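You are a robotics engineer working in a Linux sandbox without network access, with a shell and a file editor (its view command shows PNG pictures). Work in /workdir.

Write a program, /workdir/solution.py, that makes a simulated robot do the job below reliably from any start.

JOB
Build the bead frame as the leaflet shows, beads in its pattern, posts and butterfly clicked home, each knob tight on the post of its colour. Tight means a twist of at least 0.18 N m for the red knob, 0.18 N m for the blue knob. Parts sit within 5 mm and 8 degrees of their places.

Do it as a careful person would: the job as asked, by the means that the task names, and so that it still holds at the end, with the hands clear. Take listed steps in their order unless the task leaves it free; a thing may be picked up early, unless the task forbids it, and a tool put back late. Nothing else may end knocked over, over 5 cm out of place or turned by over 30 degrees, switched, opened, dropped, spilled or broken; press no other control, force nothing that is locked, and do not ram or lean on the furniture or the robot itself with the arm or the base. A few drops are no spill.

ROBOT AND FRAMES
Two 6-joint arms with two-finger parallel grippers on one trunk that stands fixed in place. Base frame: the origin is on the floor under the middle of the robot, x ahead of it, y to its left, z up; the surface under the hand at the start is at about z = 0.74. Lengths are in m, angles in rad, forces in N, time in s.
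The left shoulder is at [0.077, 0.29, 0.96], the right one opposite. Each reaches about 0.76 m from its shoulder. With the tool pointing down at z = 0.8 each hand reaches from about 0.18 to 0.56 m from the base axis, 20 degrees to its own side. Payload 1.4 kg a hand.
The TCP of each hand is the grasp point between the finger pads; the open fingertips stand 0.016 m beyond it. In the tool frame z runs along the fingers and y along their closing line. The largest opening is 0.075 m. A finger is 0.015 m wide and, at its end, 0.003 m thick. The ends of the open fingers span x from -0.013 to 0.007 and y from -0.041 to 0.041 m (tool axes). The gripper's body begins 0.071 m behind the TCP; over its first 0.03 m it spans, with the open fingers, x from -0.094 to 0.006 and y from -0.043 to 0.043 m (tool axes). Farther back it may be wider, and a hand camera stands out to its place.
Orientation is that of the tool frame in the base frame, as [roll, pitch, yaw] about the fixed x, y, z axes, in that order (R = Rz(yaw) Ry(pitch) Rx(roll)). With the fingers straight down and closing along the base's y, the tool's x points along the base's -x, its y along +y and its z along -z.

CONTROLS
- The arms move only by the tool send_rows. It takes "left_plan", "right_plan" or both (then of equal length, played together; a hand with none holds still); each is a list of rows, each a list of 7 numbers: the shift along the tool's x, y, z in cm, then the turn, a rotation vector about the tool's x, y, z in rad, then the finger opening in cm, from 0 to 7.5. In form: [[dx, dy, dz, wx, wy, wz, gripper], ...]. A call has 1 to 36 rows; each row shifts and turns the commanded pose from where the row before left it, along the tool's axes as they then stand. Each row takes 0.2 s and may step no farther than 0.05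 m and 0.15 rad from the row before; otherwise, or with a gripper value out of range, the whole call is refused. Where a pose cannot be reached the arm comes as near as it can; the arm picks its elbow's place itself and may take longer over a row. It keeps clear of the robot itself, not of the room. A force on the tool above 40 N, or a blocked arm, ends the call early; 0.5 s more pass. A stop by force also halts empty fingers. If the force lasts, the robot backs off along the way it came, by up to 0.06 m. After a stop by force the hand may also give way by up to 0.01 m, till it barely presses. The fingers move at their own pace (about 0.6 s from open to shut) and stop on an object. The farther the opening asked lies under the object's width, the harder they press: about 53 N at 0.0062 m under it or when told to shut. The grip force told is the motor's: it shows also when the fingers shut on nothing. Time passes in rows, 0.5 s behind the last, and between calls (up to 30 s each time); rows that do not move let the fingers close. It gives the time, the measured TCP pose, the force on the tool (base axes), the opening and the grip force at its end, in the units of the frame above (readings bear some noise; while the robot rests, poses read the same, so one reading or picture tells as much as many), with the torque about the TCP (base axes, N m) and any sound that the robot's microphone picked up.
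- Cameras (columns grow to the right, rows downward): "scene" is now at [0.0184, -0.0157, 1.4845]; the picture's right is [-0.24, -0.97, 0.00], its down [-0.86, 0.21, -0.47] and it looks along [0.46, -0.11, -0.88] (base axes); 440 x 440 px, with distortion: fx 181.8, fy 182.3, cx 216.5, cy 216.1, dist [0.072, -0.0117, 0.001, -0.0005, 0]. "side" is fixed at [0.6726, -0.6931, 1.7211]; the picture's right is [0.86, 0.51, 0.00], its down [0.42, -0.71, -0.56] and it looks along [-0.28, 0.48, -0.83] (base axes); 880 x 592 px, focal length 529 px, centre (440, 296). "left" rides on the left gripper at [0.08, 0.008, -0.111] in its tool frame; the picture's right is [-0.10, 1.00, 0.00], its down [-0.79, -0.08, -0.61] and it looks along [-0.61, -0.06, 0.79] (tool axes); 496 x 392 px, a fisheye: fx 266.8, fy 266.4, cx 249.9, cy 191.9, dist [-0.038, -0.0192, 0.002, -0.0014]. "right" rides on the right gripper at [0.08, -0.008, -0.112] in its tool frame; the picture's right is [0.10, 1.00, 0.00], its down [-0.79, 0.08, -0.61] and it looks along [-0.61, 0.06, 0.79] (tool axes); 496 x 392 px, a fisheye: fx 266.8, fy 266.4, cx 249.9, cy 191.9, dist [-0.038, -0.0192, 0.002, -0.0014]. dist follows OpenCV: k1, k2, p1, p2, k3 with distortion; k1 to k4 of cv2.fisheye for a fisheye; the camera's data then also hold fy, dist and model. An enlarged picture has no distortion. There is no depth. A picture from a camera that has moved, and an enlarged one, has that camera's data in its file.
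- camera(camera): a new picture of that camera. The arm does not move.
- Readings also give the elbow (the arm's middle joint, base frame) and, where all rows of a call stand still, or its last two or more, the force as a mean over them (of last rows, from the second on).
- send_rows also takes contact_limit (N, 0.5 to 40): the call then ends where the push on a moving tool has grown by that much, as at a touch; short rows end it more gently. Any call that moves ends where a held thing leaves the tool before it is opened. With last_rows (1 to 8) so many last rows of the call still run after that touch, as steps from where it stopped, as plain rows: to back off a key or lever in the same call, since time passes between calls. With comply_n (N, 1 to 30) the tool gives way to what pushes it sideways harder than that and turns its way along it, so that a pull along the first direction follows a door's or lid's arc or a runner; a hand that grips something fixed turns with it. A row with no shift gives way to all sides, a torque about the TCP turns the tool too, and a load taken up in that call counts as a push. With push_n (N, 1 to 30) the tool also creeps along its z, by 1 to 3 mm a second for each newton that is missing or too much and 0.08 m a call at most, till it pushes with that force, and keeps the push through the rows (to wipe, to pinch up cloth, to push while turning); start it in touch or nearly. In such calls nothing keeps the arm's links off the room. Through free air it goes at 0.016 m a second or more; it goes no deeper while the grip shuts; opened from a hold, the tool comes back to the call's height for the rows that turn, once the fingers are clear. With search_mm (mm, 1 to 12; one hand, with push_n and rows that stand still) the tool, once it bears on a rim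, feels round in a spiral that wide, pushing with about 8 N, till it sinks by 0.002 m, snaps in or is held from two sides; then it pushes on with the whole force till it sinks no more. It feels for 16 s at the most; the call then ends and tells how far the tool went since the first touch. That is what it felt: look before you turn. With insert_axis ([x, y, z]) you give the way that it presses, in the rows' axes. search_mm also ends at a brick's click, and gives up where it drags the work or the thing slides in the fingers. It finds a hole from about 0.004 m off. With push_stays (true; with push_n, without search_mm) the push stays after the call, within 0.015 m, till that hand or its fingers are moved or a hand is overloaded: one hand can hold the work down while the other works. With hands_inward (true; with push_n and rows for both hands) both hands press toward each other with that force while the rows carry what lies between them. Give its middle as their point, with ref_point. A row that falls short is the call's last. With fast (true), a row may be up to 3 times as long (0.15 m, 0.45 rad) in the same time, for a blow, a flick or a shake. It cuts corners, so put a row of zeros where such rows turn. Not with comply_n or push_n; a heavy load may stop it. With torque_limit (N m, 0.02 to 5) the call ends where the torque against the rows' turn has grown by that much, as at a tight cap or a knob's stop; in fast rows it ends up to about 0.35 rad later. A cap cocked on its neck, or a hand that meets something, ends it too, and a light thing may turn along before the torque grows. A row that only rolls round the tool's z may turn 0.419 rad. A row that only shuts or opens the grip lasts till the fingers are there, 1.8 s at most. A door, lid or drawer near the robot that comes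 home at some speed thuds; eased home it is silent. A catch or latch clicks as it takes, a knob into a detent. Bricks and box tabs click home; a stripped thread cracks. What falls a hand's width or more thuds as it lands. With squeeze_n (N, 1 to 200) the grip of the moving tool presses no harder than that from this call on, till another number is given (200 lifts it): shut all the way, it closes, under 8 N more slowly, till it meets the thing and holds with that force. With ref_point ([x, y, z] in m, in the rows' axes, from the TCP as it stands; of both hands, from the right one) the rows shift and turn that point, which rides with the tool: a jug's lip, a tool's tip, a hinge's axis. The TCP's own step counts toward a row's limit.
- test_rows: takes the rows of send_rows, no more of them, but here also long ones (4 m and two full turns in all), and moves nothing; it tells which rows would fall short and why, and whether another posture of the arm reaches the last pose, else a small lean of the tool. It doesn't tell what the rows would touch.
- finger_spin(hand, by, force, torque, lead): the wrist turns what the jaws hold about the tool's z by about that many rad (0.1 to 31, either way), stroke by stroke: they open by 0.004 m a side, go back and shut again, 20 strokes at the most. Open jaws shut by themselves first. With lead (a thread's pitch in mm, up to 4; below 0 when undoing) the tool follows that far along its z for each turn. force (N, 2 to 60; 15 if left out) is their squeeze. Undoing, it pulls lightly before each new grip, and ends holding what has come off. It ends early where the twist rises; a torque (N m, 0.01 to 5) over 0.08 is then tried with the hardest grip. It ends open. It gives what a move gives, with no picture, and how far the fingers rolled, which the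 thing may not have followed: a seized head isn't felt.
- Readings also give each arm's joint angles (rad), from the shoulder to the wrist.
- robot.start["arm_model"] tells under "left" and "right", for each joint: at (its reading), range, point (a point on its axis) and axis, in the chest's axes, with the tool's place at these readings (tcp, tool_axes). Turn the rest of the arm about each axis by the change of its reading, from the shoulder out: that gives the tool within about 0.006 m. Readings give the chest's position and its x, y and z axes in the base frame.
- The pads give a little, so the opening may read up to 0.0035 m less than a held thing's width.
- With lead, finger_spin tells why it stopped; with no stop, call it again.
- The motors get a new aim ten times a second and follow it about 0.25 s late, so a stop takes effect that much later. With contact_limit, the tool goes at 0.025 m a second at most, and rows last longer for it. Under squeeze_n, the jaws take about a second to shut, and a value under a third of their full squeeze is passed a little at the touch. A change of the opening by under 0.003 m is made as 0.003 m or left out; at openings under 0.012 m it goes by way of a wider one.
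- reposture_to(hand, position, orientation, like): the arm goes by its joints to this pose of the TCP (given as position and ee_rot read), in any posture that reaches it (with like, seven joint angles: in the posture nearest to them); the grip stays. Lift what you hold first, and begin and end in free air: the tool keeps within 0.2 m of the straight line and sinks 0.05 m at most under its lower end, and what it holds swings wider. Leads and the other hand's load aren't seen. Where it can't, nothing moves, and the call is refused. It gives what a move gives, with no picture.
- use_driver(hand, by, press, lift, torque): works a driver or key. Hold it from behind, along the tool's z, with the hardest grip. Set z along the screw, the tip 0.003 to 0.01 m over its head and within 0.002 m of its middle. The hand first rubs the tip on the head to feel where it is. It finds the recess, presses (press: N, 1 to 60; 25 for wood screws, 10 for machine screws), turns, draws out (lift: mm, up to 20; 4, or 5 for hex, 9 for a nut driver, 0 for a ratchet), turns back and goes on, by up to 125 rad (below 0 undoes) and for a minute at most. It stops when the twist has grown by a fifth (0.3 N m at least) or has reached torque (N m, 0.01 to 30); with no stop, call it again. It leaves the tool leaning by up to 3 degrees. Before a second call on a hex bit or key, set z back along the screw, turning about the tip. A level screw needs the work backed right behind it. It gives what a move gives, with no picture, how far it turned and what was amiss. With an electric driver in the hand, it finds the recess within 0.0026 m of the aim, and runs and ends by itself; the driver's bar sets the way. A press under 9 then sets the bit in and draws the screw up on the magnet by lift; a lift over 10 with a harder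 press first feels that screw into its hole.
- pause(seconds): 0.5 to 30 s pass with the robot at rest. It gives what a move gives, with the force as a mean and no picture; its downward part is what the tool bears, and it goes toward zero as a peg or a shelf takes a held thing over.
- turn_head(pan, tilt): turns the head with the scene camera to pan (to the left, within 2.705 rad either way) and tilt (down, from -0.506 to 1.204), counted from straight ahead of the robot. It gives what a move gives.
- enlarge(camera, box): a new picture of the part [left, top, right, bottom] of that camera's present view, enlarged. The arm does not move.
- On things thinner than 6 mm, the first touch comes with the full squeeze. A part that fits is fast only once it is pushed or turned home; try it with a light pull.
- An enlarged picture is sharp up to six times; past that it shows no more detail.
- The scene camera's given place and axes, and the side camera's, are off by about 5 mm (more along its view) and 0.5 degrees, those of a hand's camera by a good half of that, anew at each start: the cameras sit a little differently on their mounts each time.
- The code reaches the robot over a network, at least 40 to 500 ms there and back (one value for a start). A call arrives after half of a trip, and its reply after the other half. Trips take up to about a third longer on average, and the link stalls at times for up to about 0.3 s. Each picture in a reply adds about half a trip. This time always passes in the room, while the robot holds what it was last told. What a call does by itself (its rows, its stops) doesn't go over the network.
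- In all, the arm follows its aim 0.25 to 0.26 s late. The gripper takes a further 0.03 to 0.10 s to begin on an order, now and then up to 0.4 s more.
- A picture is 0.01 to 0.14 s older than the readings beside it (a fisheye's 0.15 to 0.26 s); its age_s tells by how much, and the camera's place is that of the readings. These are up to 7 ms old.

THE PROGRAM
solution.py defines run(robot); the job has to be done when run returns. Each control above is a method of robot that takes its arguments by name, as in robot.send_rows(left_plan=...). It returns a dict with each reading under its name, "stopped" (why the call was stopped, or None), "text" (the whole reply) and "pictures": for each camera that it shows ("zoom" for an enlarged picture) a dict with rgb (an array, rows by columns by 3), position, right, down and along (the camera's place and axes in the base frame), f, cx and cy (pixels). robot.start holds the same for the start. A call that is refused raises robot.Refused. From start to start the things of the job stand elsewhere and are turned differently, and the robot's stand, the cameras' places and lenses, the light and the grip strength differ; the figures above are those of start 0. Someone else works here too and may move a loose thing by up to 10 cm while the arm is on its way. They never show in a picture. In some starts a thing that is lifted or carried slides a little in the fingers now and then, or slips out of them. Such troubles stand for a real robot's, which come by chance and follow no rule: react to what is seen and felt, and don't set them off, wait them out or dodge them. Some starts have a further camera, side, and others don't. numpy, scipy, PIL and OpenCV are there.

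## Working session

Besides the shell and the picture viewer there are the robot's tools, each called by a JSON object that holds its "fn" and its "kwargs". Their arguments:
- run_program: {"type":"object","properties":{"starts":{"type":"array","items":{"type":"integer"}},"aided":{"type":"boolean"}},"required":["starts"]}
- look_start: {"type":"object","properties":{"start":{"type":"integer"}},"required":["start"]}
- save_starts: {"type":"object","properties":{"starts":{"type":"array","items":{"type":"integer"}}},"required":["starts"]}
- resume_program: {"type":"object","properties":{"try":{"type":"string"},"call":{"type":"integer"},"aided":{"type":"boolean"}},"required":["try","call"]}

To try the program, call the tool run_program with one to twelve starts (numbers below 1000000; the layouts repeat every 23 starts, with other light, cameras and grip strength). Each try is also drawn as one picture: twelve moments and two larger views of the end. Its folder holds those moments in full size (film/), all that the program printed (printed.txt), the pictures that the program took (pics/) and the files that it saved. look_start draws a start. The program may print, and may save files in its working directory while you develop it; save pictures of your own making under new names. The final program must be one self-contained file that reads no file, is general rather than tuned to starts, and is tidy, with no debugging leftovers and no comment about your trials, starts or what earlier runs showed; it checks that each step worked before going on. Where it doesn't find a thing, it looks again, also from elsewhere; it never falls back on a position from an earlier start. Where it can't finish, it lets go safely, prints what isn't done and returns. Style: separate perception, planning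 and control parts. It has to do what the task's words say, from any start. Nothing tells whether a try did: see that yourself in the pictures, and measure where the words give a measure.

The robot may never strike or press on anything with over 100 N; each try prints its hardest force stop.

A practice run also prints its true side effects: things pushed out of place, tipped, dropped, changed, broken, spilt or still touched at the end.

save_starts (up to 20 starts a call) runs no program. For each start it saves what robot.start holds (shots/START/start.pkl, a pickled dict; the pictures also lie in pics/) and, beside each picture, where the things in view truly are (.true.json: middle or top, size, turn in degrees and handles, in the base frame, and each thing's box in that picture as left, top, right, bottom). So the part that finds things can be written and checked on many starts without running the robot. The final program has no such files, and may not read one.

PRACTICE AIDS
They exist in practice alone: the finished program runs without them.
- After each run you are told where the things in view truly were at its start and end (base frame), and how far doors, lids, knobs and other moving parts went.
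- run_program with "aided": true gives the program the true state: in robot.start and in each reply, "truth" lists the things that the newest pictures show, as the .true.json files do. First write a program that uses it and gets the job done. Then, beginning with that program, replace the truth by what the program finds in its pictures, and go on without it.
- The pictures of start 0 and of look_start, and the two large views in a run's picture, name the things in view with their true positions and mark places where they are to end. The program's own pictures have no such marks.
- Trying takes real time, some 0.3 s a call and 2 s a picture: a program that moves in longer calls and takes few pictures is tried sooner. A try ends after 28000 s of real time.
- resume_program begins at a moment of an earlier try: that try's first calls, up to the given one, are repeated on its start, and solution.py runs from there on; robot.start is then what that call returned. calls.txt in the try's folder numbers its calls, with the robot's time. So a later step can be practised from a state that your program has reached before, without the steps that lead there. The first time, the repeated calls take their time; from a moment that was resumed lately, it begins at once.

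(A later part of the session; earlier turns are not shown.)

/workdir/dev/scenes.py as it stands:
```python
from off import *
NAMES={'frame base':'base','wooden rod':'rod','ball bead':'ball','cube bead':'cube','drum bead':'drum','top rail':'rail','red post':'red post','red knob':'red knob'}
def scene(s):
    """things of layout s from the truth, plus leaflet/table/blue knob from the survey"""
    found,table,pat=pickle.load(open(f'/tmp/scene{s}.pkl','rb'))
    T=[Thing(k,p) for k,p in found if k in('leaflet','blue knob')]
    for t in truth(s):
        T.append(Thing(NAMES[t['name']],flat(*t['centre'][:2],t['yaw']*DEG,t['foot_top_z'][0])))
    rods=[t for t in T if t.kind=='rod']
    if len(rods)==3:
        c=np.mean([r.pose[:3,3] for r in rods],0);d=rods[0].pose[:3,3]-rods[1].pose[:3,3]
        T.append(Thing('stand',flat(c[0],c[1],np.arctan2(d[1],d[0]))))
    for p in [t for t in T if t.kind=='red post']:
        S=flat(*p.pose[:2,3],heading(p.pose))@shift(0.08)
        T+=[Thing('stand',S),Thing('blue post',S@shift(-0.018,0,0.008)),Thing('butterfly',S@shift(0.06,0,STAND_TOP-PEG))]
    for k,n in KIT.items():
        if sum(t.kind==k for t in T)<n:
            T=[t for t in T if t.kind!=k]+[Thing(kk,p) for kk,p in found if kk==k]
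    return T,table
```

```bash
cd /workdir && cat src/h_workshop.py
```

```text
# ======================================================================================
# The workshop: the looks and moves that every step is made of.
# ======================================================================================

ASTRAY = 0.02                            # a thing found farther than this from where it was seen needs a new plan


def box_corners(low, high):
    return np.array(list(itertools.product(*zip(low, high))), float)


def corners_of(thing):
    return apply(thing.pose, np.vstack([solid.bounds for solid in thing.shape.solids]))


def stray(shape, a, b):
    """How far the shape's farthest point moves from one pose to the other."""
    return np.linalg.norm(apply(a, shape.corners) - apply(b, shape.corners), axis=1).max()


def nearest_twin(thing, pose):
    """The turn that leaves the thing looking the same and brings it nearest to the pose."""
    twins = thing.shape.twins
    if thing.shape.order > 4:
        twins = twins[::thing.shape.order]
        rest = inverse(thing.pose)[None] @ pose
        twins = np.array([twin @ turn(Z * heading(inverse(twin) @ rest[0])) for twin in twins])
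    return min(twins, key=lambda twin: gap(thing.pose @ twin, pose)[1])


class Workshop:
    """Knows what is where on the table, and handles single things."""

    def __init__(self, robot):
        self.robot = robot
        self.arms = {hand: Arm(robot, hand) for hand in SIDES}
        self.models = {hand: arm.model for hand, arm in self.arms.items()}
        self.cameras = Cameras(robot, self.arms)
        self.things, self.table, self.base, self.pattern = [], None, None, None
        self.margin = 0.035

    def others(self, *things):
        return [thing for thing in self.things if thing not in things]

    def loose(self, kind):
        return [thing for thing in self.things if thing.kind == kind and thing.seat is None]

    def room(self, arm, margin=None):
        things = self.others(arm.load.thing) if arm.load else self.things
        load = arm.load and (arm.load.thing, arm.load.pose)
        return Room(arm.model, things, max(arm.width, arm.opening), load, margin or self.margin)

    # ---- moving ----

    def go(self, arm, joints):
        """Moves to a posture by a roomy way; failing that, it first edges out of where it is, then takes a narrow way."""
        route = self.room(arm).path(arm.joints, joints)
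        if route is None and self.back_away(arm, 0.0, self.margin):
            route = self.room(arm).path(arm.joints, joints)
        for margin in (0.012, 0.005):
            route = self.room(arm, margin).path(arm.joints, joints) if route is None else route
        if route is None:
            raise Trouble(f"there is no clear way for the {arm.hand} arm")
        arm.follow(route)

    def travel(self, arm, joints):
        """Moves one arm through the open, with the other out of its way."""
        for other in self.arms.values():
            if other is not arm:
                self.park(other)
        self.go(arm, joints)

    def park(self, arm):
        """Takes the arm out of the head's view; a load stays over the table."""
        if arm.load:
            self.go(arm, WAITING)
        elif not arm.parked:
            self.go(arm, PARKED)

    def set_fingers(self, arm, opening):
        """Opens or shuts empty fingers, at a place where nothing is in their way."""
        rooms = [Room(arm.model, self.things, width) for width in np.linspace(arm.width, opening, 5)]
        if min(room.clearance(arm.joints[None])[0] for room in rooms) < 0.007:
            self.travel(arm, WAITING)
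        arm.fingers(opening)

    def back_away(self, arm, least=0.01, roomy=ROOMY):
        way = self.room(arm).way_out(arm.pose, least, roomy)
        if way is not None:
            arm.glide(way)
        return way is not None

    # ---- looking ----

    def view_from_above(self):
        for arm in self.arms.values():
            self.park(arm)
        tiles = [box_corners((x, y, TABLE), (x + 0.42, y + 0.42, TABLE)) for x in (0.1, 0.5) for y in (-1.0, -0.6, -0.2, 0.2)]
        return top_view([self.cameras.look("scene", tile, 0.01) for tile in tiles])

    def read_leaflet(self):
        tiles = [box_corners((0.6, y, TABLE), (0.8, y + 0.6, TABLE + 0.3)) for y in (-0.75, -0.2)]
        axes = LOOKING_DOWN @ turn(X * 50 * DEG)[:3, :3]
        pose, _ = find_leaflet(stitch([self.cameras.look("scene", tile) for tile in tiles], axes, 600, (450, 220), (850, 420)))
        halves = [apply(pose @ SHEET_POSE, box_corners((0, y, 0), (0, y + SHEET[0] / 2, SHEET[1]))) for y in (-SHEET[0] / 2, 0)]
        views = [self.cameras.look("scene", half, 0.02) for half in halves]
        return read_pattern(stitch(views, axes, 1000, (750, 350), (1400, 700)), pose)

    def survey(self):
        """Reads the leaflet, and finds the table and what lies on it."""
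        for arm in self.arms.values():
            if not arm.parked:
                arm.follow(np.array([arm.joints, np.r_[arm.joints[0], PARKED[1:]], PARKED]))
        for pan, tilt in ((0.0, 0.85), (0.25, 0.7), (-0.3, 0.7), HEAD):
            self.cameras.turn_head(pan, tilt)
            self.pattern, pose = self.read_leaflet()
            if self.pattern:
                break
        self.cameras.turn_head(*HEAD)
        top = self.view_from_above()
        self.table = find_table(top)
        self.things = find_kit(top, [Thing("leaflet", level(pose))], self.table)
        if not self.pattern or not self.loose("base"):
            raise Trouble("the leaflet's pattern or the base is not to be made out")
        self.base = self.loose("base")[0]

    def look_again(self):
        """Finds the frame anew, and the loose things that have left their places."""
        top = self.view_from_above()
        held = [arm.load.thing for arm in self.arms.values() if arm.load]
        built = [thing for thing in self.things if thing.seat is not None]
        kept = [thing for thing in self.others(self.base, *built)
                if thing.kind == "leaflet" or thing in held or still_there(top, thing, self.others(thing))]
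        if self.base not in held:
            pose = find_frame(top, self.frame_solids(built), self.base.pose, kept, self.table)
            if pose is None:
                raise Trouble("the frame is not to be found")
            self.set_base(pose)
        self.things = find_kit(top, kept + [self.base] + built, self.table, fallen=True)

    def calibrate(self, count):
        """Shows the base to all cameras, to learn how the arms and the cameras truly stand."""
        base, calibration = self.base, self.cameras.calibration
        others = bodies_of(self.others(base))
        for arm in self.arms.values():
            self.park(arm)
        overview = self.cameras.look("scene", corners_of(base), 0.02)
        first = fit_outline([overview], base.shape.solids, base.pose, spread(base.pose, [0.01] * 3, [0.03] * 3), others)
        if first.support < 0.5:
            raise Trouble("the base is not where it was seen")
        calibration.new_place(base.pose)
        calibration.add("scene", overview, first)

        def unmoved():
            again = self.cameras.look("scene", corners_of(base), 0.02)
            pose = again.pose @ inverse(overview.pose) @ first.pose
            fit = fit_outline([again], base.shape.solids, pose, spread(pose, [0.0003] * 3, [0.001] * 3), others, 2.0)
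            log('  unmoved', round(fit.merit, 2), round(first.merit, 2), fit.seen)
            return fit.seen > 60 and fit.merit > 0.8 * first.merit

        for arm in self.arms.values():
            todo = lookouts(self.room(arm), apply(base.pose, base.shape.skin[::25]), self.others(base), count)
            while todo:
                joints = todo.pop(int(np.argmin([np.abs(joints - arm.joints).max() for joints in todo])))
                if self.room(arm).path(arm.joints, joints) is None:
                    continue
                self.travel(arm, joints)
                view = self.cameras.look(arm.hand, corners_of(base), 0.04)
                if not unmoved():
                    self.park(arm)
                    if not unmoved():
                        raise Trouble("the base has been moved")
                doubt = spread(base.pose, [0.012] * 3, [0.05] * 3, pivot=view.eye)
                start = rough_match(view, base.shape.solids, base.pose, doubt, others)
                fit = fit_outline([view], base.shape.solids, base.pose, doubt, others, 16.0, start)
                if fit.support > 0.5:
                    calibration.add(arm.hand, view, fit)
                    base.pose = calibration.solve()

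    def measure(self, name, solids, pose, others, doubts, turns=(0,), also=()):
        """Fits solids to a new view, within the first of the doubts that will do, and then to close-ups if it is coarse.

        also holds views from other cameras that count as well.
        """
        corners = apply(pose, np.vstack([solid.bounds for solid in solids]))
        view, best = self.cameras.look(name, corners, 0.014), None
        for doubt in doubts:
            fit = locate([view, *also], solids, pose, doubt, others, turns)
            if best is None or fit.merit > (best[0].merit + 1) / 2 or fit.support > 0.5 > best[0].support:
                best = fit, doubt
            if best[0].merit > 0.85:
                break
        fit, doubt = best
        if fit.support < 0.5 or fit.seen < 15:
            return None
        if view.focal < 1.8 * self.cameras.lenses[name]["f"]:
            return self.refine(name, solids, pose, others, doubt, fit.pose, fit.pose, also)
        return fit.pose

    def refine(self, name, solids, pose, others, doubt, start, otherwise=None, also=()):
        views = self.cameras.close_ups(name, [(start, solid) for solid in solids], others)
        fit = views and fit_outline([*views, *also], solids, pose, doubt, others, 8.0, start)
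        return fit.pose if fit and fit.support > 0.55 else otherwise

    def examine(self, name, thing, *doubts, also=()):
        """The thing's pose in a new view of the place where it should be, or None."""
        turns = np.array([0, 1, -1]) * 15 * DEG if "knob" in thing.kind else (0,)
        pose = self.measure(name, thing.shape.details, thing.pose, bodies_of(self.others(thing)), doubts, turns, also)
        return None if pose is None else pose @ nearest_twin(Thing(thing.kind, pose), thing.pose)

    def find_again(self, arm, thing):
        """Measures a resting thing with the hand's camera; false if it is not seen about where it was."""
        tilt = 0.05 if thing.kind in STAND_DEPTH else 0.01
        pose = self.examine(arm.hand, thing, spread(thing.pose, (0.003, 0.003, 0.002), (0.006, 0.006, 0.06), pivot=thing.centre),
                            spread(thing.pose, (0.007, 0.007, 0.003), (tilt, tilt, 0.2), pivot=thing.centre))
        if pose is not None:
            thing.pose = pose
        return pose is not None

    def viewpoints(self, arm, thing, count=2):
        """Pauses where the arm is, and then at further places from which its camera sees the thing."""
        if not arm.parked:
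            yield
        points = apply(thing.pose, thing.shape.skin[::len(thing.shape.skin) // 40 + 1])
        for joints in lookouts(self.room(arm), points, self.others(thing), count, 0.3):
            if self.room(arm).path(arm.joints, joints) is not None:
                self.travel(arm, joints)
                yield

    def check_load(self, arm, also=()):
        """Measures how the load sits between the fingers."""
        load, tool = arm.load, arm.pose
        pose = self.examine(arm.hand, load.thing, *(
            spread(load.thing.pose, (slide, 0.001, 0.7 * slide), (0.008, 10 * slide, 0.008), tool[:3, :3], tool[:3, 3])
            for slide in (0.002, 0.006, 0.015)), also=also)
        if pose is not None:
            load.thing.pose, load.pose = pose, inverse(arm.pose) @ pose
        return pose is not None

    def hangs(self, arm, stand, height):
        """Whether the stand is seen so far above the table rather than on it."""
        view = self.cameras.look(arm.hand, corners_of(stand), 0.02)
        others = [(arm.load.thing.pose, solid) for solid in arm.load.thing.shape.solids]
        resting, hanging = (locate([view], stand.shape.solids, pose, spread(pose, [0.003] * 3, [tilt] * 3, pivot=arm.pose[:3, 3]), others)
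                            for pose, tilt in ((stand.pose, 0.01), (raised(stand.pose, height), 0.05)))
        return hanging.pose[2, 3] > TABLE + 0.012 and hanging.merit > max(0.55, resting.merit + 0.15)

    def head_views(self, thing):
        """A view of the thing from the head, set right by the frame that it also shows; none if that is hidden."""
        view = self.cameras.look("scene", np.vstack([corners_of(thing), corners_of(self.base)]), 0.01)
        doubt = spread(self.base.pose, [0.003] * 3, [0.003] * 3)
        fit = fit_outline([view], self.base.shape.solids, self.base.pose, doubt, bodies_of(self.others(self.base)))
        log('  head view', mm(difference(fit.pose, self.base.pose)), round(fit.support, 2), fit.seen)
        view.pose = self.base.pose @ inverse(fit.pose) @ view.pose
        return [view] if fit.support > 0.6 and fit.seen > 60 else []

    def watch_load(self, arm):
        """Measures with the head's camera where a long load is, at the height that the arm gives it."""
        load = arm.load
        pose = self.examine("scene", load.thing, spread(load.thing.pose, (0.003, 0.003, 0.0005), (0.003, 0.003, 0.02)))
        if pose is not None:
            load.thing.pose, load.pose = pose, inverse(arm.pose) @ pose
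        return pose is not None

    def set_base(self, pose):
        self.base.pose = pose
        for thing in self.things:
            if thing.seat is not None:
                thing.pose = pose @ thing.seat

    def frame_solids(self, parts):
        return self.base.shape.solids + [Solid(apply(thing.seat, solid.corners), solid.colour)
                                         for thing in parts for solid in thing.shape.details]

    def check_frame(self, name, just_seen=False):
        """Measures the base, with the posts and the rail if they are on it."""
        firm = [thing for thing in self.things if thing.seat is not None and thing.kind.endswith(("post", "rail"))]
        solids = self.frame_solids(firm)
        others, guess = bodies_of(self.others(self.base, *firm)), level(self.base.pose)
        doubt = spread(guess, (0.004, 0.004, 0.002), (0.006, 0.006, 0.015))
        pose = self.refine(name, solids, guess, others, doubt, self.base.pose) if just_seen else None
        if pose is None:
            pose = self.measure(name, solids, guess, others, [doubt])
        if pose is not None:
            self.set_base(pose)
        return pose is not None

    # ---- handling ----

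    def take(self, plan):
        """Comes up to the thing, looking twice whether it is still there, and lifts it."""
        arm, thing, seen = self.arms[plan.hand], plan.thing, plan.thing.centre
        self.set_fingers(arm, opening_for(plan.width))
        room, tool = self.room(arm), thing.pose @ plan.grasp
        stops = [inverse(tool) @ stop for least in (0.065, 0.03) if (stop := room.way_out(tool, least)) is not None]
        if not stops:
            raise Trouble(f"there is no way in to the {thing.kind}")
        self.travel(arm, arm.model.solve(tool @ stops[0]))
        found = self.find_again(arm, thing)
        if found and len(stops) > 1 and np.linalg.norm(thing.centre - seen) < ASTRAY:
            arm.creep(thing.pose @ plan.grasp @ stops[1])
            found = self.find_again(arm, thing)
        if not found or np.linalg.norm(thing.centre - seen) > ASTRAY:
            thing.failed_grasps.append(plan.grasp)
            raise Trouble(f"the {thing.kind} is not where it was seen")
        tool = thing.pose @ plan.grasp
        arm.creep(*between(tool @ stops[-1], tool, 4))
        arm.fingers(0)
        if abs(arm.width + 0.0015 - plan.width) > 0.005:
            thing.failed_grasps.append(plan.grasp)
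            raise Trouble(f"the {arm.hand} hand has missed the {thing.kind}")
        arm.load = Load(thing, inverse(tool) @ thing.pose, plan.width)
        self.lift(arm, tool)
        return arm

    def lift(self, arm, tool):
        """Lifts what the hand has just gripped; if it sticks in its stand, both are set down again."""
        thing = arm.load.thing
        stands = [stand for stand in self.loose("stand") if overlaps(thing, [stand], 0.002)]
        lifted = raised(tool, lift_height(thing))
        arm.glide(*between(tool, lifted, 4))
        if gap(arm.pose, lifted)[0] > 0.008:
            arm.creep(lifted, lifted)
        if stands and self.hangs(arm, stands[0], (arm.pose - tool)[2, 3]):
            arm.glide(tool, step=0.006)
            thing.failed_grasps.append(inverse(arm.load.pose))
            self.let_go(arm)
            raise Trouble(f"the {thing.kind} sticks in its stand")

    def let_go(self, arm):
        """Opens the fingers a little and backs away."""
        load, arm.load = arm.load, None
        arm.fingers(opening_for(load.width, 0.005))
        self.back_away(arm, 0.03)
        return load.thing

    def put_down(self, arm, pose):
        self.travel(arm, arm.model.solve(raised(pose, 0.028) @ inverse(arm.load.pose)))
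        self.check_load(arm)
        tool = pose @ inverse(arm.load.pose)
        lowest = min(apply(tool, solid.corners)[:, 2].min() for solid in gripper_solids(arm.width) + camera_solids(arm.hand))
        tool = raised(tool, max(-0.002, TABLE + 0.001 - lowest))
        arm.creep(raised(tool, 0.018), raised(tool, 0.010))
        arm.glide(tool, step=0.005)
        arm.fingers(opening_for(arm.load.width, 0.0015))
        self.robot.pause(seconds=1)
        thing = self.let_go(arm)
        thing.pose = pose
        if not any(self.find_again(arm, thing) for _ in self.viewpoints(arm, thing, 1)):
            raise Trouble(f"the {thing.kind} has not stayed where it was put")

    def draw_nearer(self, thing):
        """Rakes a thing over the table with the fingertips hooked over its far rim; false if even they cannot get there."""
        for _ in range(3):
            plan, seen = rake(self.models, thing, self.others(thing)), thing.centre
            if plan is None:
                return False
            arm, tools = self.arms[plan[0]], plan[1]
            self.set_fingers(arm, 0)
            self.travel(arm, arm.model.solve(raised(tools[0], 0.03)))
            if not self.find_again(arm, thing):
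                raise Trouble(f"the {thing.kind} is not where it was seen")
            if np.linalg.norm(thing.centre - seen) < 0.004:
                break
        tools = frame(thing.centre - seen) @ tools
        log('  rake', thing.kind, thing.centre.round(3), round(np.arccos(-tools[0, 2, 2]) / DEG), apply(tools[0], Z * FINGERTIP) - thing.centre)
        arm.creep(*(raised(tools[0], height) for height in (0.02, 0.013, 0.006, 0)), *tools[1:])
        arm.glide(raised(tools[-1], 0.03))
        rim = np.linalg.norm(apply(thing.pose, thing.shape.corners)[:, :2] - thing.centre[:2], axis=1).max()
        way = (apply(tools[-1], Z * FINGERTIP) - thing.centre)[:2]
        thing.pose = shift(*(way + unit(way) * (rim + 0.008))) @ thing.pose
        if not self.find_again(arm, thing):
            raise Trouble(f"the {thing.kind} has not come along")
        return True

    def recover(self):
        """Gets the hands clear after a mishap, and looks at the table anew."""
        for arm in self.arms.values():
            if arm.load and arm.width < arm.load.width - 0.008:
                self.things.remove(arm.load.thing)
                arm.load = None
            if not arm.parked:
                if not arm.load and arm.opening == 0:
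                    arm.fingers(opening_for(arm.width, 0.006))
                self.back_away(arm, 0.0)
        self.look_again()
```

```bash
cd /workdir && cat src/i_job.py; cat dev/sv.py
```

```text
# ======================================================================================
# The job.
# ======================================================================================

TWIST = 0.36                             # what a knob is tightened to: twice the twist asked for, as its reading is rough
BESIDE = 0.012                           # a part that has strayed so far on its way down has missed its place


class Aim:
    """A held part on its way down to its seat. The offset is what touches have taught."""

    def __init__(self, arm, base, step, seat):
        self.arm, self.base, self.step, self.seat, self.offset = arm, base, step, seat, np.zeros(3)

    def tool(self, height):
        """The tool's pose that holds the part so far above its seat."""
        return frame(self.offset + Z * height) @ self.base.pose @ self.seat @ inverse(self.arm.load.pose)

    @property
    def miss(self):
        """From the seat to the part, at the end that goes in."""
        thing = self.arm.load.thing
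        foot = thing.shape.centre * (1 - np.sign(self.seat[2, 2]))
        return apply(thing.pose, foot) - apply(self.base.pose @ self.seat, foot) - self.offset

    @property
    def wide(self):
        """The level miss, at the worse end of a long part."""
        turn_miss = difference(self.arm.pose, self.tool(0))[5]
        return np.linalg.norm(self.miss[:2]) + abs(turn_miss) * self.arm.load.thing.shape.corners[:, 0].max()

    @property
    def height(self):
        return self.miss[2]

    def learn(self, excess):
        """The part has touched while it seemed so much too high. Pictures leave most doubt along the line of sight."""
        sight = unit((self.arm.pose @ self.arm.model.mount)[:3, 3] - apply(self.base.pose @ self.seat, Z * 0))
        self.offset = np.clip(self.offset + sight * excess / max(sight[2], 0.4), -0.008, 0.008)


class Job(Workshop):
    def __init__(self, robot):
        super().__init__(robot)
        self.steps, self.done, self.site = [], 0, None

    @property
    def mishaps(self):
        """Besides troubles and refusals: what a calculation raises when a picture gives it nothing to work on."""
        return Trouble, self.robot.Refused, ValueError, IndexError, np.linalg.LinAlgError, cv2.error

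    def persist(self, action, *arguments, tries=6):
        """Does the action, recovering and beginning it again when it runs into trouble."""
        for attempt in range(tries):
            try:
                if attempt and self.base:
                    self.recover()
                return action(*arguments)
            except self.mishaps as trouble:
                log(traceback.format_exc() * (not isinstance(trouble, Trouble)))
                print(f"Trouble: {trouble}.")
        raise Trouble("the same step has failed again and again")

    def do(self):
        self.persist(self.survey, tries=3)
        self.steps = building_steps(self.pattern)
        self.persist(self.calibrate, 6)
        self.margin = 0.02
        self.persist(self.look_again)
        self.persist(self.set_up_base)
        self.persist(self.calibrate, 3)
        for step in self.steps:
            self.persist(self.build, step)
            self.done += 1

    # ---- getting things ready ----

    def holder(self):
        return next((arm for arm in self.arms.values() if arm.load), None)

    def shift_thing(self, plan):
        if plan is None:
            raise Trouble("a thing that has to be moved is out of reach")
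        self.put_down(self.take(plan), plan.end)

    def bring_nearer(self, loose, goal):
        """Moves one of the loose things to a place from which it is easier to bring to the goal."""
        for thing in loose:
            if plan := stopover(self.models, thing, self.others(thing), self.table, goal):
                return self.shift_thing(plan)
        if not any(self.draw_nearer(thing) for thing in loose if not in_stand(thing)):
            raise Trouble(f"no {loose[0].kind} is within reach")

    def empty_hand(self):
        """Puts what is held on a free place of the table."""
        arm = self.holder()
        if arm:
            load = arm.load
            self.check_load(arm)
            pose = resting_place(self.models, arm.hand, load, self.others(load.thing), self.table)
            if pose is None:
                raise Trouble(f"there is no place to put the {load.thing.kind}")
            self.put_down(arm, pose)

    def set_up_base(self):
        """Clears a place where both hands can work from above, and puts the base there."""
        self.empty_hand()
        for _ in range(4):
            sites = building_sites(self.models, self.base, self.things, self.table)
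            if not sites:
                break
            self.site, in_way = sites[0]
            if not in_way:
                return self.shift_thing(Planner(self.models, self.base, self.others(self.base)).transfer(Goal([self.site], 0.02)))
            for thing in in_way:
                goal = next(step for step in self.steps if step.kind == thing.kind).goal(self.site)
                self.shift_thing(stopover(self.models, thing, self.others(thing), self.table, goal, [Thing("base", self.site)]))
            self.look_again()
        raise Trouble("there is no room to build in")

    def fetch(self, step):
        """Gets a part for the step into a hand that can build it in."""
        goal, arm = step.goal(self.base.pose), self.holder()
        if arm and arm.load.thing.kind == step.kind and arm.load.failures < 3 and self.check_load(arm):
            if self.end_for(arm, goal) is not None:
                return arm
        self.empty_hand()
        for _ in range(4):
            loose = sorted(self.loose(step.kind), key=lambda thing: reaches(self.models, thing.centre).min())
            plans = [plan for thing in loose if (plan := Planner(self.models, thing, self.others(thing)).transfer(goal))]
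            if plans:
                return self.take(min(plans, key=lambda plan: plan.cost))
            if not loose:
                break
            self.bring_nearer(loose, goal)
        raise Trouble(f"no {step.kind} can be brought to its place")

    # ---- aiming ----

    def end_for(self, arm, goal):
        load = arm.load
        return Planner(self.models, load.thing, self.others(load.thing)).best_end(arm.hand, inverse(load.pose), load.width, goal)

    def hover(self, arm, step):
        """Brings the load to above its place, and measures it and the frame."""
        for _ in range(2):
            end = self.end_for(arm, step.goal(self.base.pose))
            if end is None:
                raise Trouble(f"the {step.kind} sits too far askew in the hand")
            aim = Aim(arm, self.base, step, inverse(self.base.pose) @ end)
            self.travel(arm, arm.model.solve(self.showing(aim)))
            if self.size_up(aim) < 0.012:
                break
        return aim

    def showing(self, aim):
        arm, tool = aim.arm, aim.tool(aim.step.depth + HOVER + 0.016)
        if aim.step.kind == "rail":
            return tool
        return showing_pose(self.room(arm), tool, arm.load, self.others(arm.load.thing), self.base.pose[:3, 1],
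                            self.cameras.pose("scene"))

    def size_up(self, aim):
        """Measures the load and the frame, and tells how far the load has moved in the fingers."""
        load, before = aim.arm.load, aim.arm.load.pose
        self.check_load(aim.arm)
        sighted = self.sight(aim)
        if (load.thing.kind in STAND_DEPTH or not sighted) and (also := self.head_views(load.thing)):
            self.check_load(aim.arm, also=also)
        elif not sighted:
            raise Trouble("the frame is not where it was seen")
        return stray(load.thing.shape, load.pose, before)

    def sight(self, aim, just_seen=False):
        """Measures the frame under the load. The rail hides it from the hand's camera, so the head's looks at both."""
        if aim.step.kind == "rail":
            return self.check_frame("scene", just_seen) and self.watch_load(aim.arm)
        return self.check_frame(aim.arm.hand, just_seen)

    def align(self, aim):
        """Sinks to just above the first touch, looking and correcting on the way."""
        arm, rise = aim.arm, aim.step.depth + HOVER
        arm.creep(aim.tool(rise + 0.010), aim.tool(rise + 0.006))
        for extra in (0.002, 0.0, -0.001, -0.002):
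            self.sight(aim, True)
            log('  miss', mm(np.r_[aim.miss, difference(arm.pose, aim.tool(0))[3:]]))
            if extra <= 0 and aim.wide < (0.0015 if aim.step.slide else 0.0008):
                break
            arm.creep(aim.tool(rise + extra))

    def aim_at_rod(self, aim):
        """A rod leans a little in its hole; this aims a bead at its top."""
        rod = min((thing for thing in self.things if thing.kind == "rod"),
                  key=lambda thing: np.linalg.norm(thing.centre - (self.base.pose @ aim.seat)[:3, 3]))
        foot, top = sorted(apply(rod.pose, np.outer((0, ROD_LENGTH), Z)), key=lambda point: point[2])
        pose = self.examine(aim.arm.hand, rod, spread(rod.pose, [0.0003] * 3, (0.015, 0.015, 0.001), pivot=foot + Z * ROD_DEPTH / 2))
        if pose is not None:
            aim.offset = np.clip(apply(pose @ inverse(rod.pose), top) - top, -0.004, 0.004) * (1, 1, 0)

    # ---- building in ----

    def bear_down(self, aim, height, force=5):
        """Sinks with a light push till the part goes no farther or is at this height."""
        for _ in range(5):
            before = aim.height
            aim.arm.press(force, rows=int(np.clip((before - height) / 0.002, 4, 16)))
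            log('  bear', mm(np.r_[aim.miss, 0, 0, 0]))
            if before - aim.height < 0.001 or aim.wide > BESIDE or aim.height < height + 0.002 and aim.step.slide:
                break

    def draw_out(self, aim):
        aim.arm.glide(raised(aim.arm.pose, max(0.004, aim.step.depth + HOVER + 0.008 - aim.height)), step=0.008)

    def try_again(self, aim):
        """Lifts the load off and measures it anew; what touches have taught holds only if it has not moved."""
        self.draw_out(aim)
        aim.arm.glide(self.showing(aim))
        if self.size_up(aim) > 0.002:
            aim.offset = np.zeros(3)

    def plug_in(self, aim):
        """Sets a part into its hole, or over its stud, as far as a light push takes it."""
        arm, step = aim.arm, aim.step
        inside = step.short + min(0.005, (step.depth - step.short) / 2)
        for attempt in range(4):
            self.align(aim)
            self.bear_down(aim, step.short - 0.002)
            touch = aim.height
            if touch > max(step.depth - 0.006, inside - 0.0008) and (attempt > 1 or not arm.load.thing.shape.tall):
                arm.press(8, 4)
                self.bear_down(aim, step.short - 0.002)
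            if step.short + 0.003 < aim.height < step.depth - 0.006:
                self.bear_down(aim, step.short, 9)
            if aim.height < inside and aim.wide < BESIDE:
                return
            aim.learn(touch - step.depth + 0.0005)
            log('LEARNED', aim.offset * 1000)
            self.try_again(aim)
        raise Trouble(f"the {step.kind} does not go in")

    def thread_on(self, aim):
        """Puts a bead over its rod, and takes it down as far as the hand has room."""
        arm, step, load = aim.arm, aim.step, aim.arm.load
        for _ in range(4):
            self.aim_at_rod(aim)
            self.align(aim)
            self.bear_down(aim, step.depth - 0.016)
            if aim.height > step.depth - 0.010:
                arm.press(6, 6)
                self.bear_down(aim, step.depth - 0.016)
            if aim.height < step.depth - 0.010 and aim.wide < BESIDE:
                break
            self.try_again(aim)
        else:
            raise Trouble(f"the {step.kind} does not go over the rod")
        planner = Planner(self.models, load.thing, self.others(load.thing))
        height = planner.descent(arm.hand, inverse(load.pose), load.width, self.base.pose @ aim.seat, step.goal(self.base.pose))[1]
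        aim.offset = np.zeros(3)
        arm.glide(aim.tool(min(height, step.depth - 0.02) + 0.002), step=0.005, contact_limit=14)
        log('  release', mm(np.r_[aim.miss, 0, 0, 0]), height)

    def click_home(self, aim, snaps):
        """Pushes harder and harder till the part is heard to snap in."""
        arm, start = aim.arm, aim.arm.pose
        for force in (9, 13, 17, 21, 25, 30):
            if arm.snaps > snaps or np.linalg.norm(difference(arm.pose, start)[:2]) > 0.008:
                break
            arm.brace(force - 3)
            arm.press(force)
            log('  click', force, mm(np.r_[aim.miss, 0, 0, 0]))
        arm.brace(0)
        arm.press(1)
        if arm.snaps == snaps:
            raise Trouble(f"the {aim.step.kind} has not clicked home")

    def set_in(self, step):
        """Fetches a part and puts it in its place; a knob is left on the start of its thread, still in the fingers."""
        arm = self.fetch(step)
        aim, snaps = self.hover(arm, step), arm.snaps
        try:
            (self.thread_on if step.slide else self.plug_in)(aim)
            if step.kind.endswith(("post", "butterfly")):
                self.click_home(aim, snaps)
        except Trouble:
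            arm.load.failures += 1
            if arm.width > arm.load.width - 0.008:
                self.draw_out(aim)
            raise
        step.part = arm.load.thing
        step.part.seat = raised(aim.seat, step.short * step.kind.endswith("knob"))
        self.set_base(self.base.pose)
        if step.kind.endswith("knob"):
            arm.load = None
        else:
            self.let_go(arm)
        return arm

    def grip_knob(self, arm, knob):
        """Shuts the fingers on a knob on its stud, with the wrist wound back for a stroke."""
        arm.fingers(0.050)
        if np.linalg.norm(arm.pose[:3, 3] - knob.centre) > 0.03:
            tools = about_knob(knob, np.arange(0, 360, 10) * DEG)
            tool = tools[np.argmax(arm.model.slack(arm.model.solve(tools)))]
            self.travel(arm, arm.model.solve(raised(tool, 0.03)))
            self.follow_knob(arm, knob)
            arm.creep(*between(arm.pose, stroke(arm.model, knob, arm.pose, 1)[0], 3))
        arm.glide(*stroke(arm.model, knob, arm.pose, 1)[::2], swing=0.14)
        self.follow_knob(arm, knob)
        arm.creep(stroke(arm.model, knob, arm.pose, 1)[0])
        arm.fingers(0)

    def follow_knob(self, arm, knob):
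        """Measures how far down the knob has come, and where it has taken the frame."""
        pose = self.examine(arm.hand, knob, spread(knob.pose, [0.003] * 3, (0.006, 0.006, 0.3), pivot=knob.centre))
        if pose is None:
            raise Trouble(f"the {knob.kind} is not to be seen on its stud")
        knob.seat = flat(*knob.seat[:2, 3], heading(inverse(self.base.pose) @ pose), pose[2, 3] - self.base.pose[2, 3])
        self.set_base(shift(*(pose - knob.pose)[:2, 3]) @ self.base.pose)

    def tighten(self, arm, tools, drag):
        """Turns through a stroke in small steps; true as soon as the twist has got high enough."""
        twists = [0.0]
        for tool in tools[1:]:
            twists.append(arm.glide(tool, swing=0.14)[arm.hand + "_moment"][2] - drag)
            if np.mean(twists[-2:]) > TWIST:
                break
        log('  twists', np.round(twists, 2))
        return np.mean(twists[-2:]) > TWIST

    def screw_tight(self, arm, step):
        """Turns the knob down in long strokes, and from near its seat on in small steps till it is tight."""
        knob, drags, resists = step.part, [0.08], False
        for number in range(24):
            if number or arm.opening:
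                self.grip_knob(arm, knob)
            height, tools = knob.seat[2, 3] - step.seat[2, 3], stroke(arm.model, knob, arm.pose, -1)[::2]
            log('  stroke', round(height * 1000, 2), resists, drags[-1])
            if height > 0.0035 and not resists:
                push = {"push_n": 3} if height > step.short - 0.002 else {}
                reply = arm.glide(*tools, swing=0.14, torque_limit=0.4, **push)
                drags.append(reply[arm.hand + "_moment"][2])
                resists = bool(reply["stopped"]) or drags[-1] > 0.28
            elif self.tighten(arm, tools, np.clip(np.median(drags), 0.04, 0.15)):
                arm.fingers(0.050)
                self.back_away(arm, 0.03)
                knob.seat = frame(step.seat[:3, 3], knob.seat[:3, :3])
                return
            else:
                resists = False
        raise Trouble(f"the {knob.kind} does not get tight")

    def build(self, step):
        """Does one step of the leaflet, or what is left of it after a mishap."""
        if step is self.steps[0] and not step.part and stray(self.base.shape, self.base.pose, self.site) > 0.03:
            self.set_up_base()
        if step.part and sum(thing.kind == step.kind for thing in self.things) < KIT[step.kind]:
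            self.things.append(step.part)
        if step.part in self.things:
            arm = min(self.arms.values(), key=lambda arm: arm.model.reach(step.part.centre))
        else:
            arm = self.set_in(step)
        try:
            if step.kind.endswith("knob"):
                self.screw_tight(arm, step)
            self.inspect(arm, step)
        except Trouble:
            self.things.remove(step.part)
            raise

    def inspect(self, arm, step):
        """Looks whether the part, now let go, sits in its place."""
        part = step.part
        for _ in self.viewpoints(arm, part, 3):
            if self.check_frame(arm.hand) and self.find_again(arm, part):
                off = part.centre - apply(self.base.pose @ step.seat, part.shape.centre)
                log('RESULT', part.kind, mm(np.r_[off, 0, 0, 0]))
                self.set_base(self.base.pose)
                sight = unit(part.centre - self.cameras.pose(arm.hand)[:3, 3])
                if np.linalg.norm(off - 0.5 * sight * (off @ sight)) < 0.005:
                    return
        raise Trouble(f"the {part.kind} is not in its place")

    def wind_up(self):
        """Leaves the hands empty and clear, and says what is left to do."""
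        for action in [self.empty_hand] + [functools.partial(self.park, arm) for arm in self.arms.values()]:
            try:
                action()
            except self.mishaps as trouble:
                print(f"Trouble: {trouble}.")
        left = [step.kind for step in self.steps[self.done:]] if self.steps else ["everything"]
        print("Not built in: " + ", ".join(left) + "." if left else "The bead frame is built.")


def run(robot):
    job = Job(robot)
    try:
        job.do()
    except Trouble as trouble:
        print(f"Giving up: {trouble}.")
    job.wind_up()
"""survey regression: sv.py [starts]; caches top views in /tmp/tops"""
from ck import *
from scenes import scene
os.makedirs('/tmp/tops',exist_ok=True)
def cache():
    for d in sorted(glob.glob('/workdir/runs/0[3-9]*_start*')+glob.glob('/workdir/runs/009_start*')+glob.glob('/workdir/runs/011_start*')):
        run=os.path.basename(d);s=int(run.split('start')[1]);f=f'/tmp/tops/{s}.pkl'
        if os.path.exists(f) or '029'<run<'035': continue
        if run<'012': top=top_view(load(s)[0])
        else:
            L=[l.split() for l in open(d+'/calls.txt')][:60];th=[int(l[0]) for l in L if l[-1]=='turn_head']
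            if not th: continue
            try: top=top_view([rawpic(run,th[-1]+2+i) for i in range(8)])
            except Exception as e: print(run,e);continue
        pickle.dump((top.rgb.astype(np.float16),top.focal,top.middle,top.pose,top.valid.astype(np.uint8)),open(f,'wb'))
def gettop(s):
    rgb,f,m,p,valid=pickle.load(open(f'/tmp/tops/{s}.pkl','rb'));v=View(np.zeros((8,8,3)),f,m,p);v.rgb=rgb.astype(np.float32);v.valid=valid.astype(np.float32);v.size=np.array(rgb.shape[1::-1]);return v
if __name__=='__main__':
    if sys.argv[1:]==['c']: cache();sys.exit()
    S=sorted(int(os.path.basename(f)[:-4]) for f in glob.glob('/tmp/tops/*.pkl'))
    S=S[0::2] if sys.argv[1:]==['a'] else S[1::2] if sys.argv[1:]==['b'] else [int(a) for a in sys.argv[1:]] or S
    for s in S:
        top=gettop(s);T,_=scene(s%23);table=find_table(top);t0=time.time()
        K=find_kit(top,[t for t in T if t.kind=='leaflet'],table);o=[]
        for t in T:
            if t.kind=='leaflet': continue
            m=min((k for k in K if k.kind==t.kind),key=lambda k:np.linalg.norm(k.centre-t.centre),default=None)
            e=m and np.linalg.norm(m.centre-t.centre)
            if m is None or e>.04: o.append(f'{t.kind} MISSING')
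            elif e>.02 or abs(m.centre[2]-t.centre[2])>.004: o.append(f'{t.kind} off {e*1000:.0f} dz {(m.centre[2]-t.centre[2])*1000:.0f}')
            elif m.merit<.6: o.append(f'{t.kind} {m.merit:.2f}')
        print(s,o,f'{time.time()-t0:.0f}s',flush=True)
```

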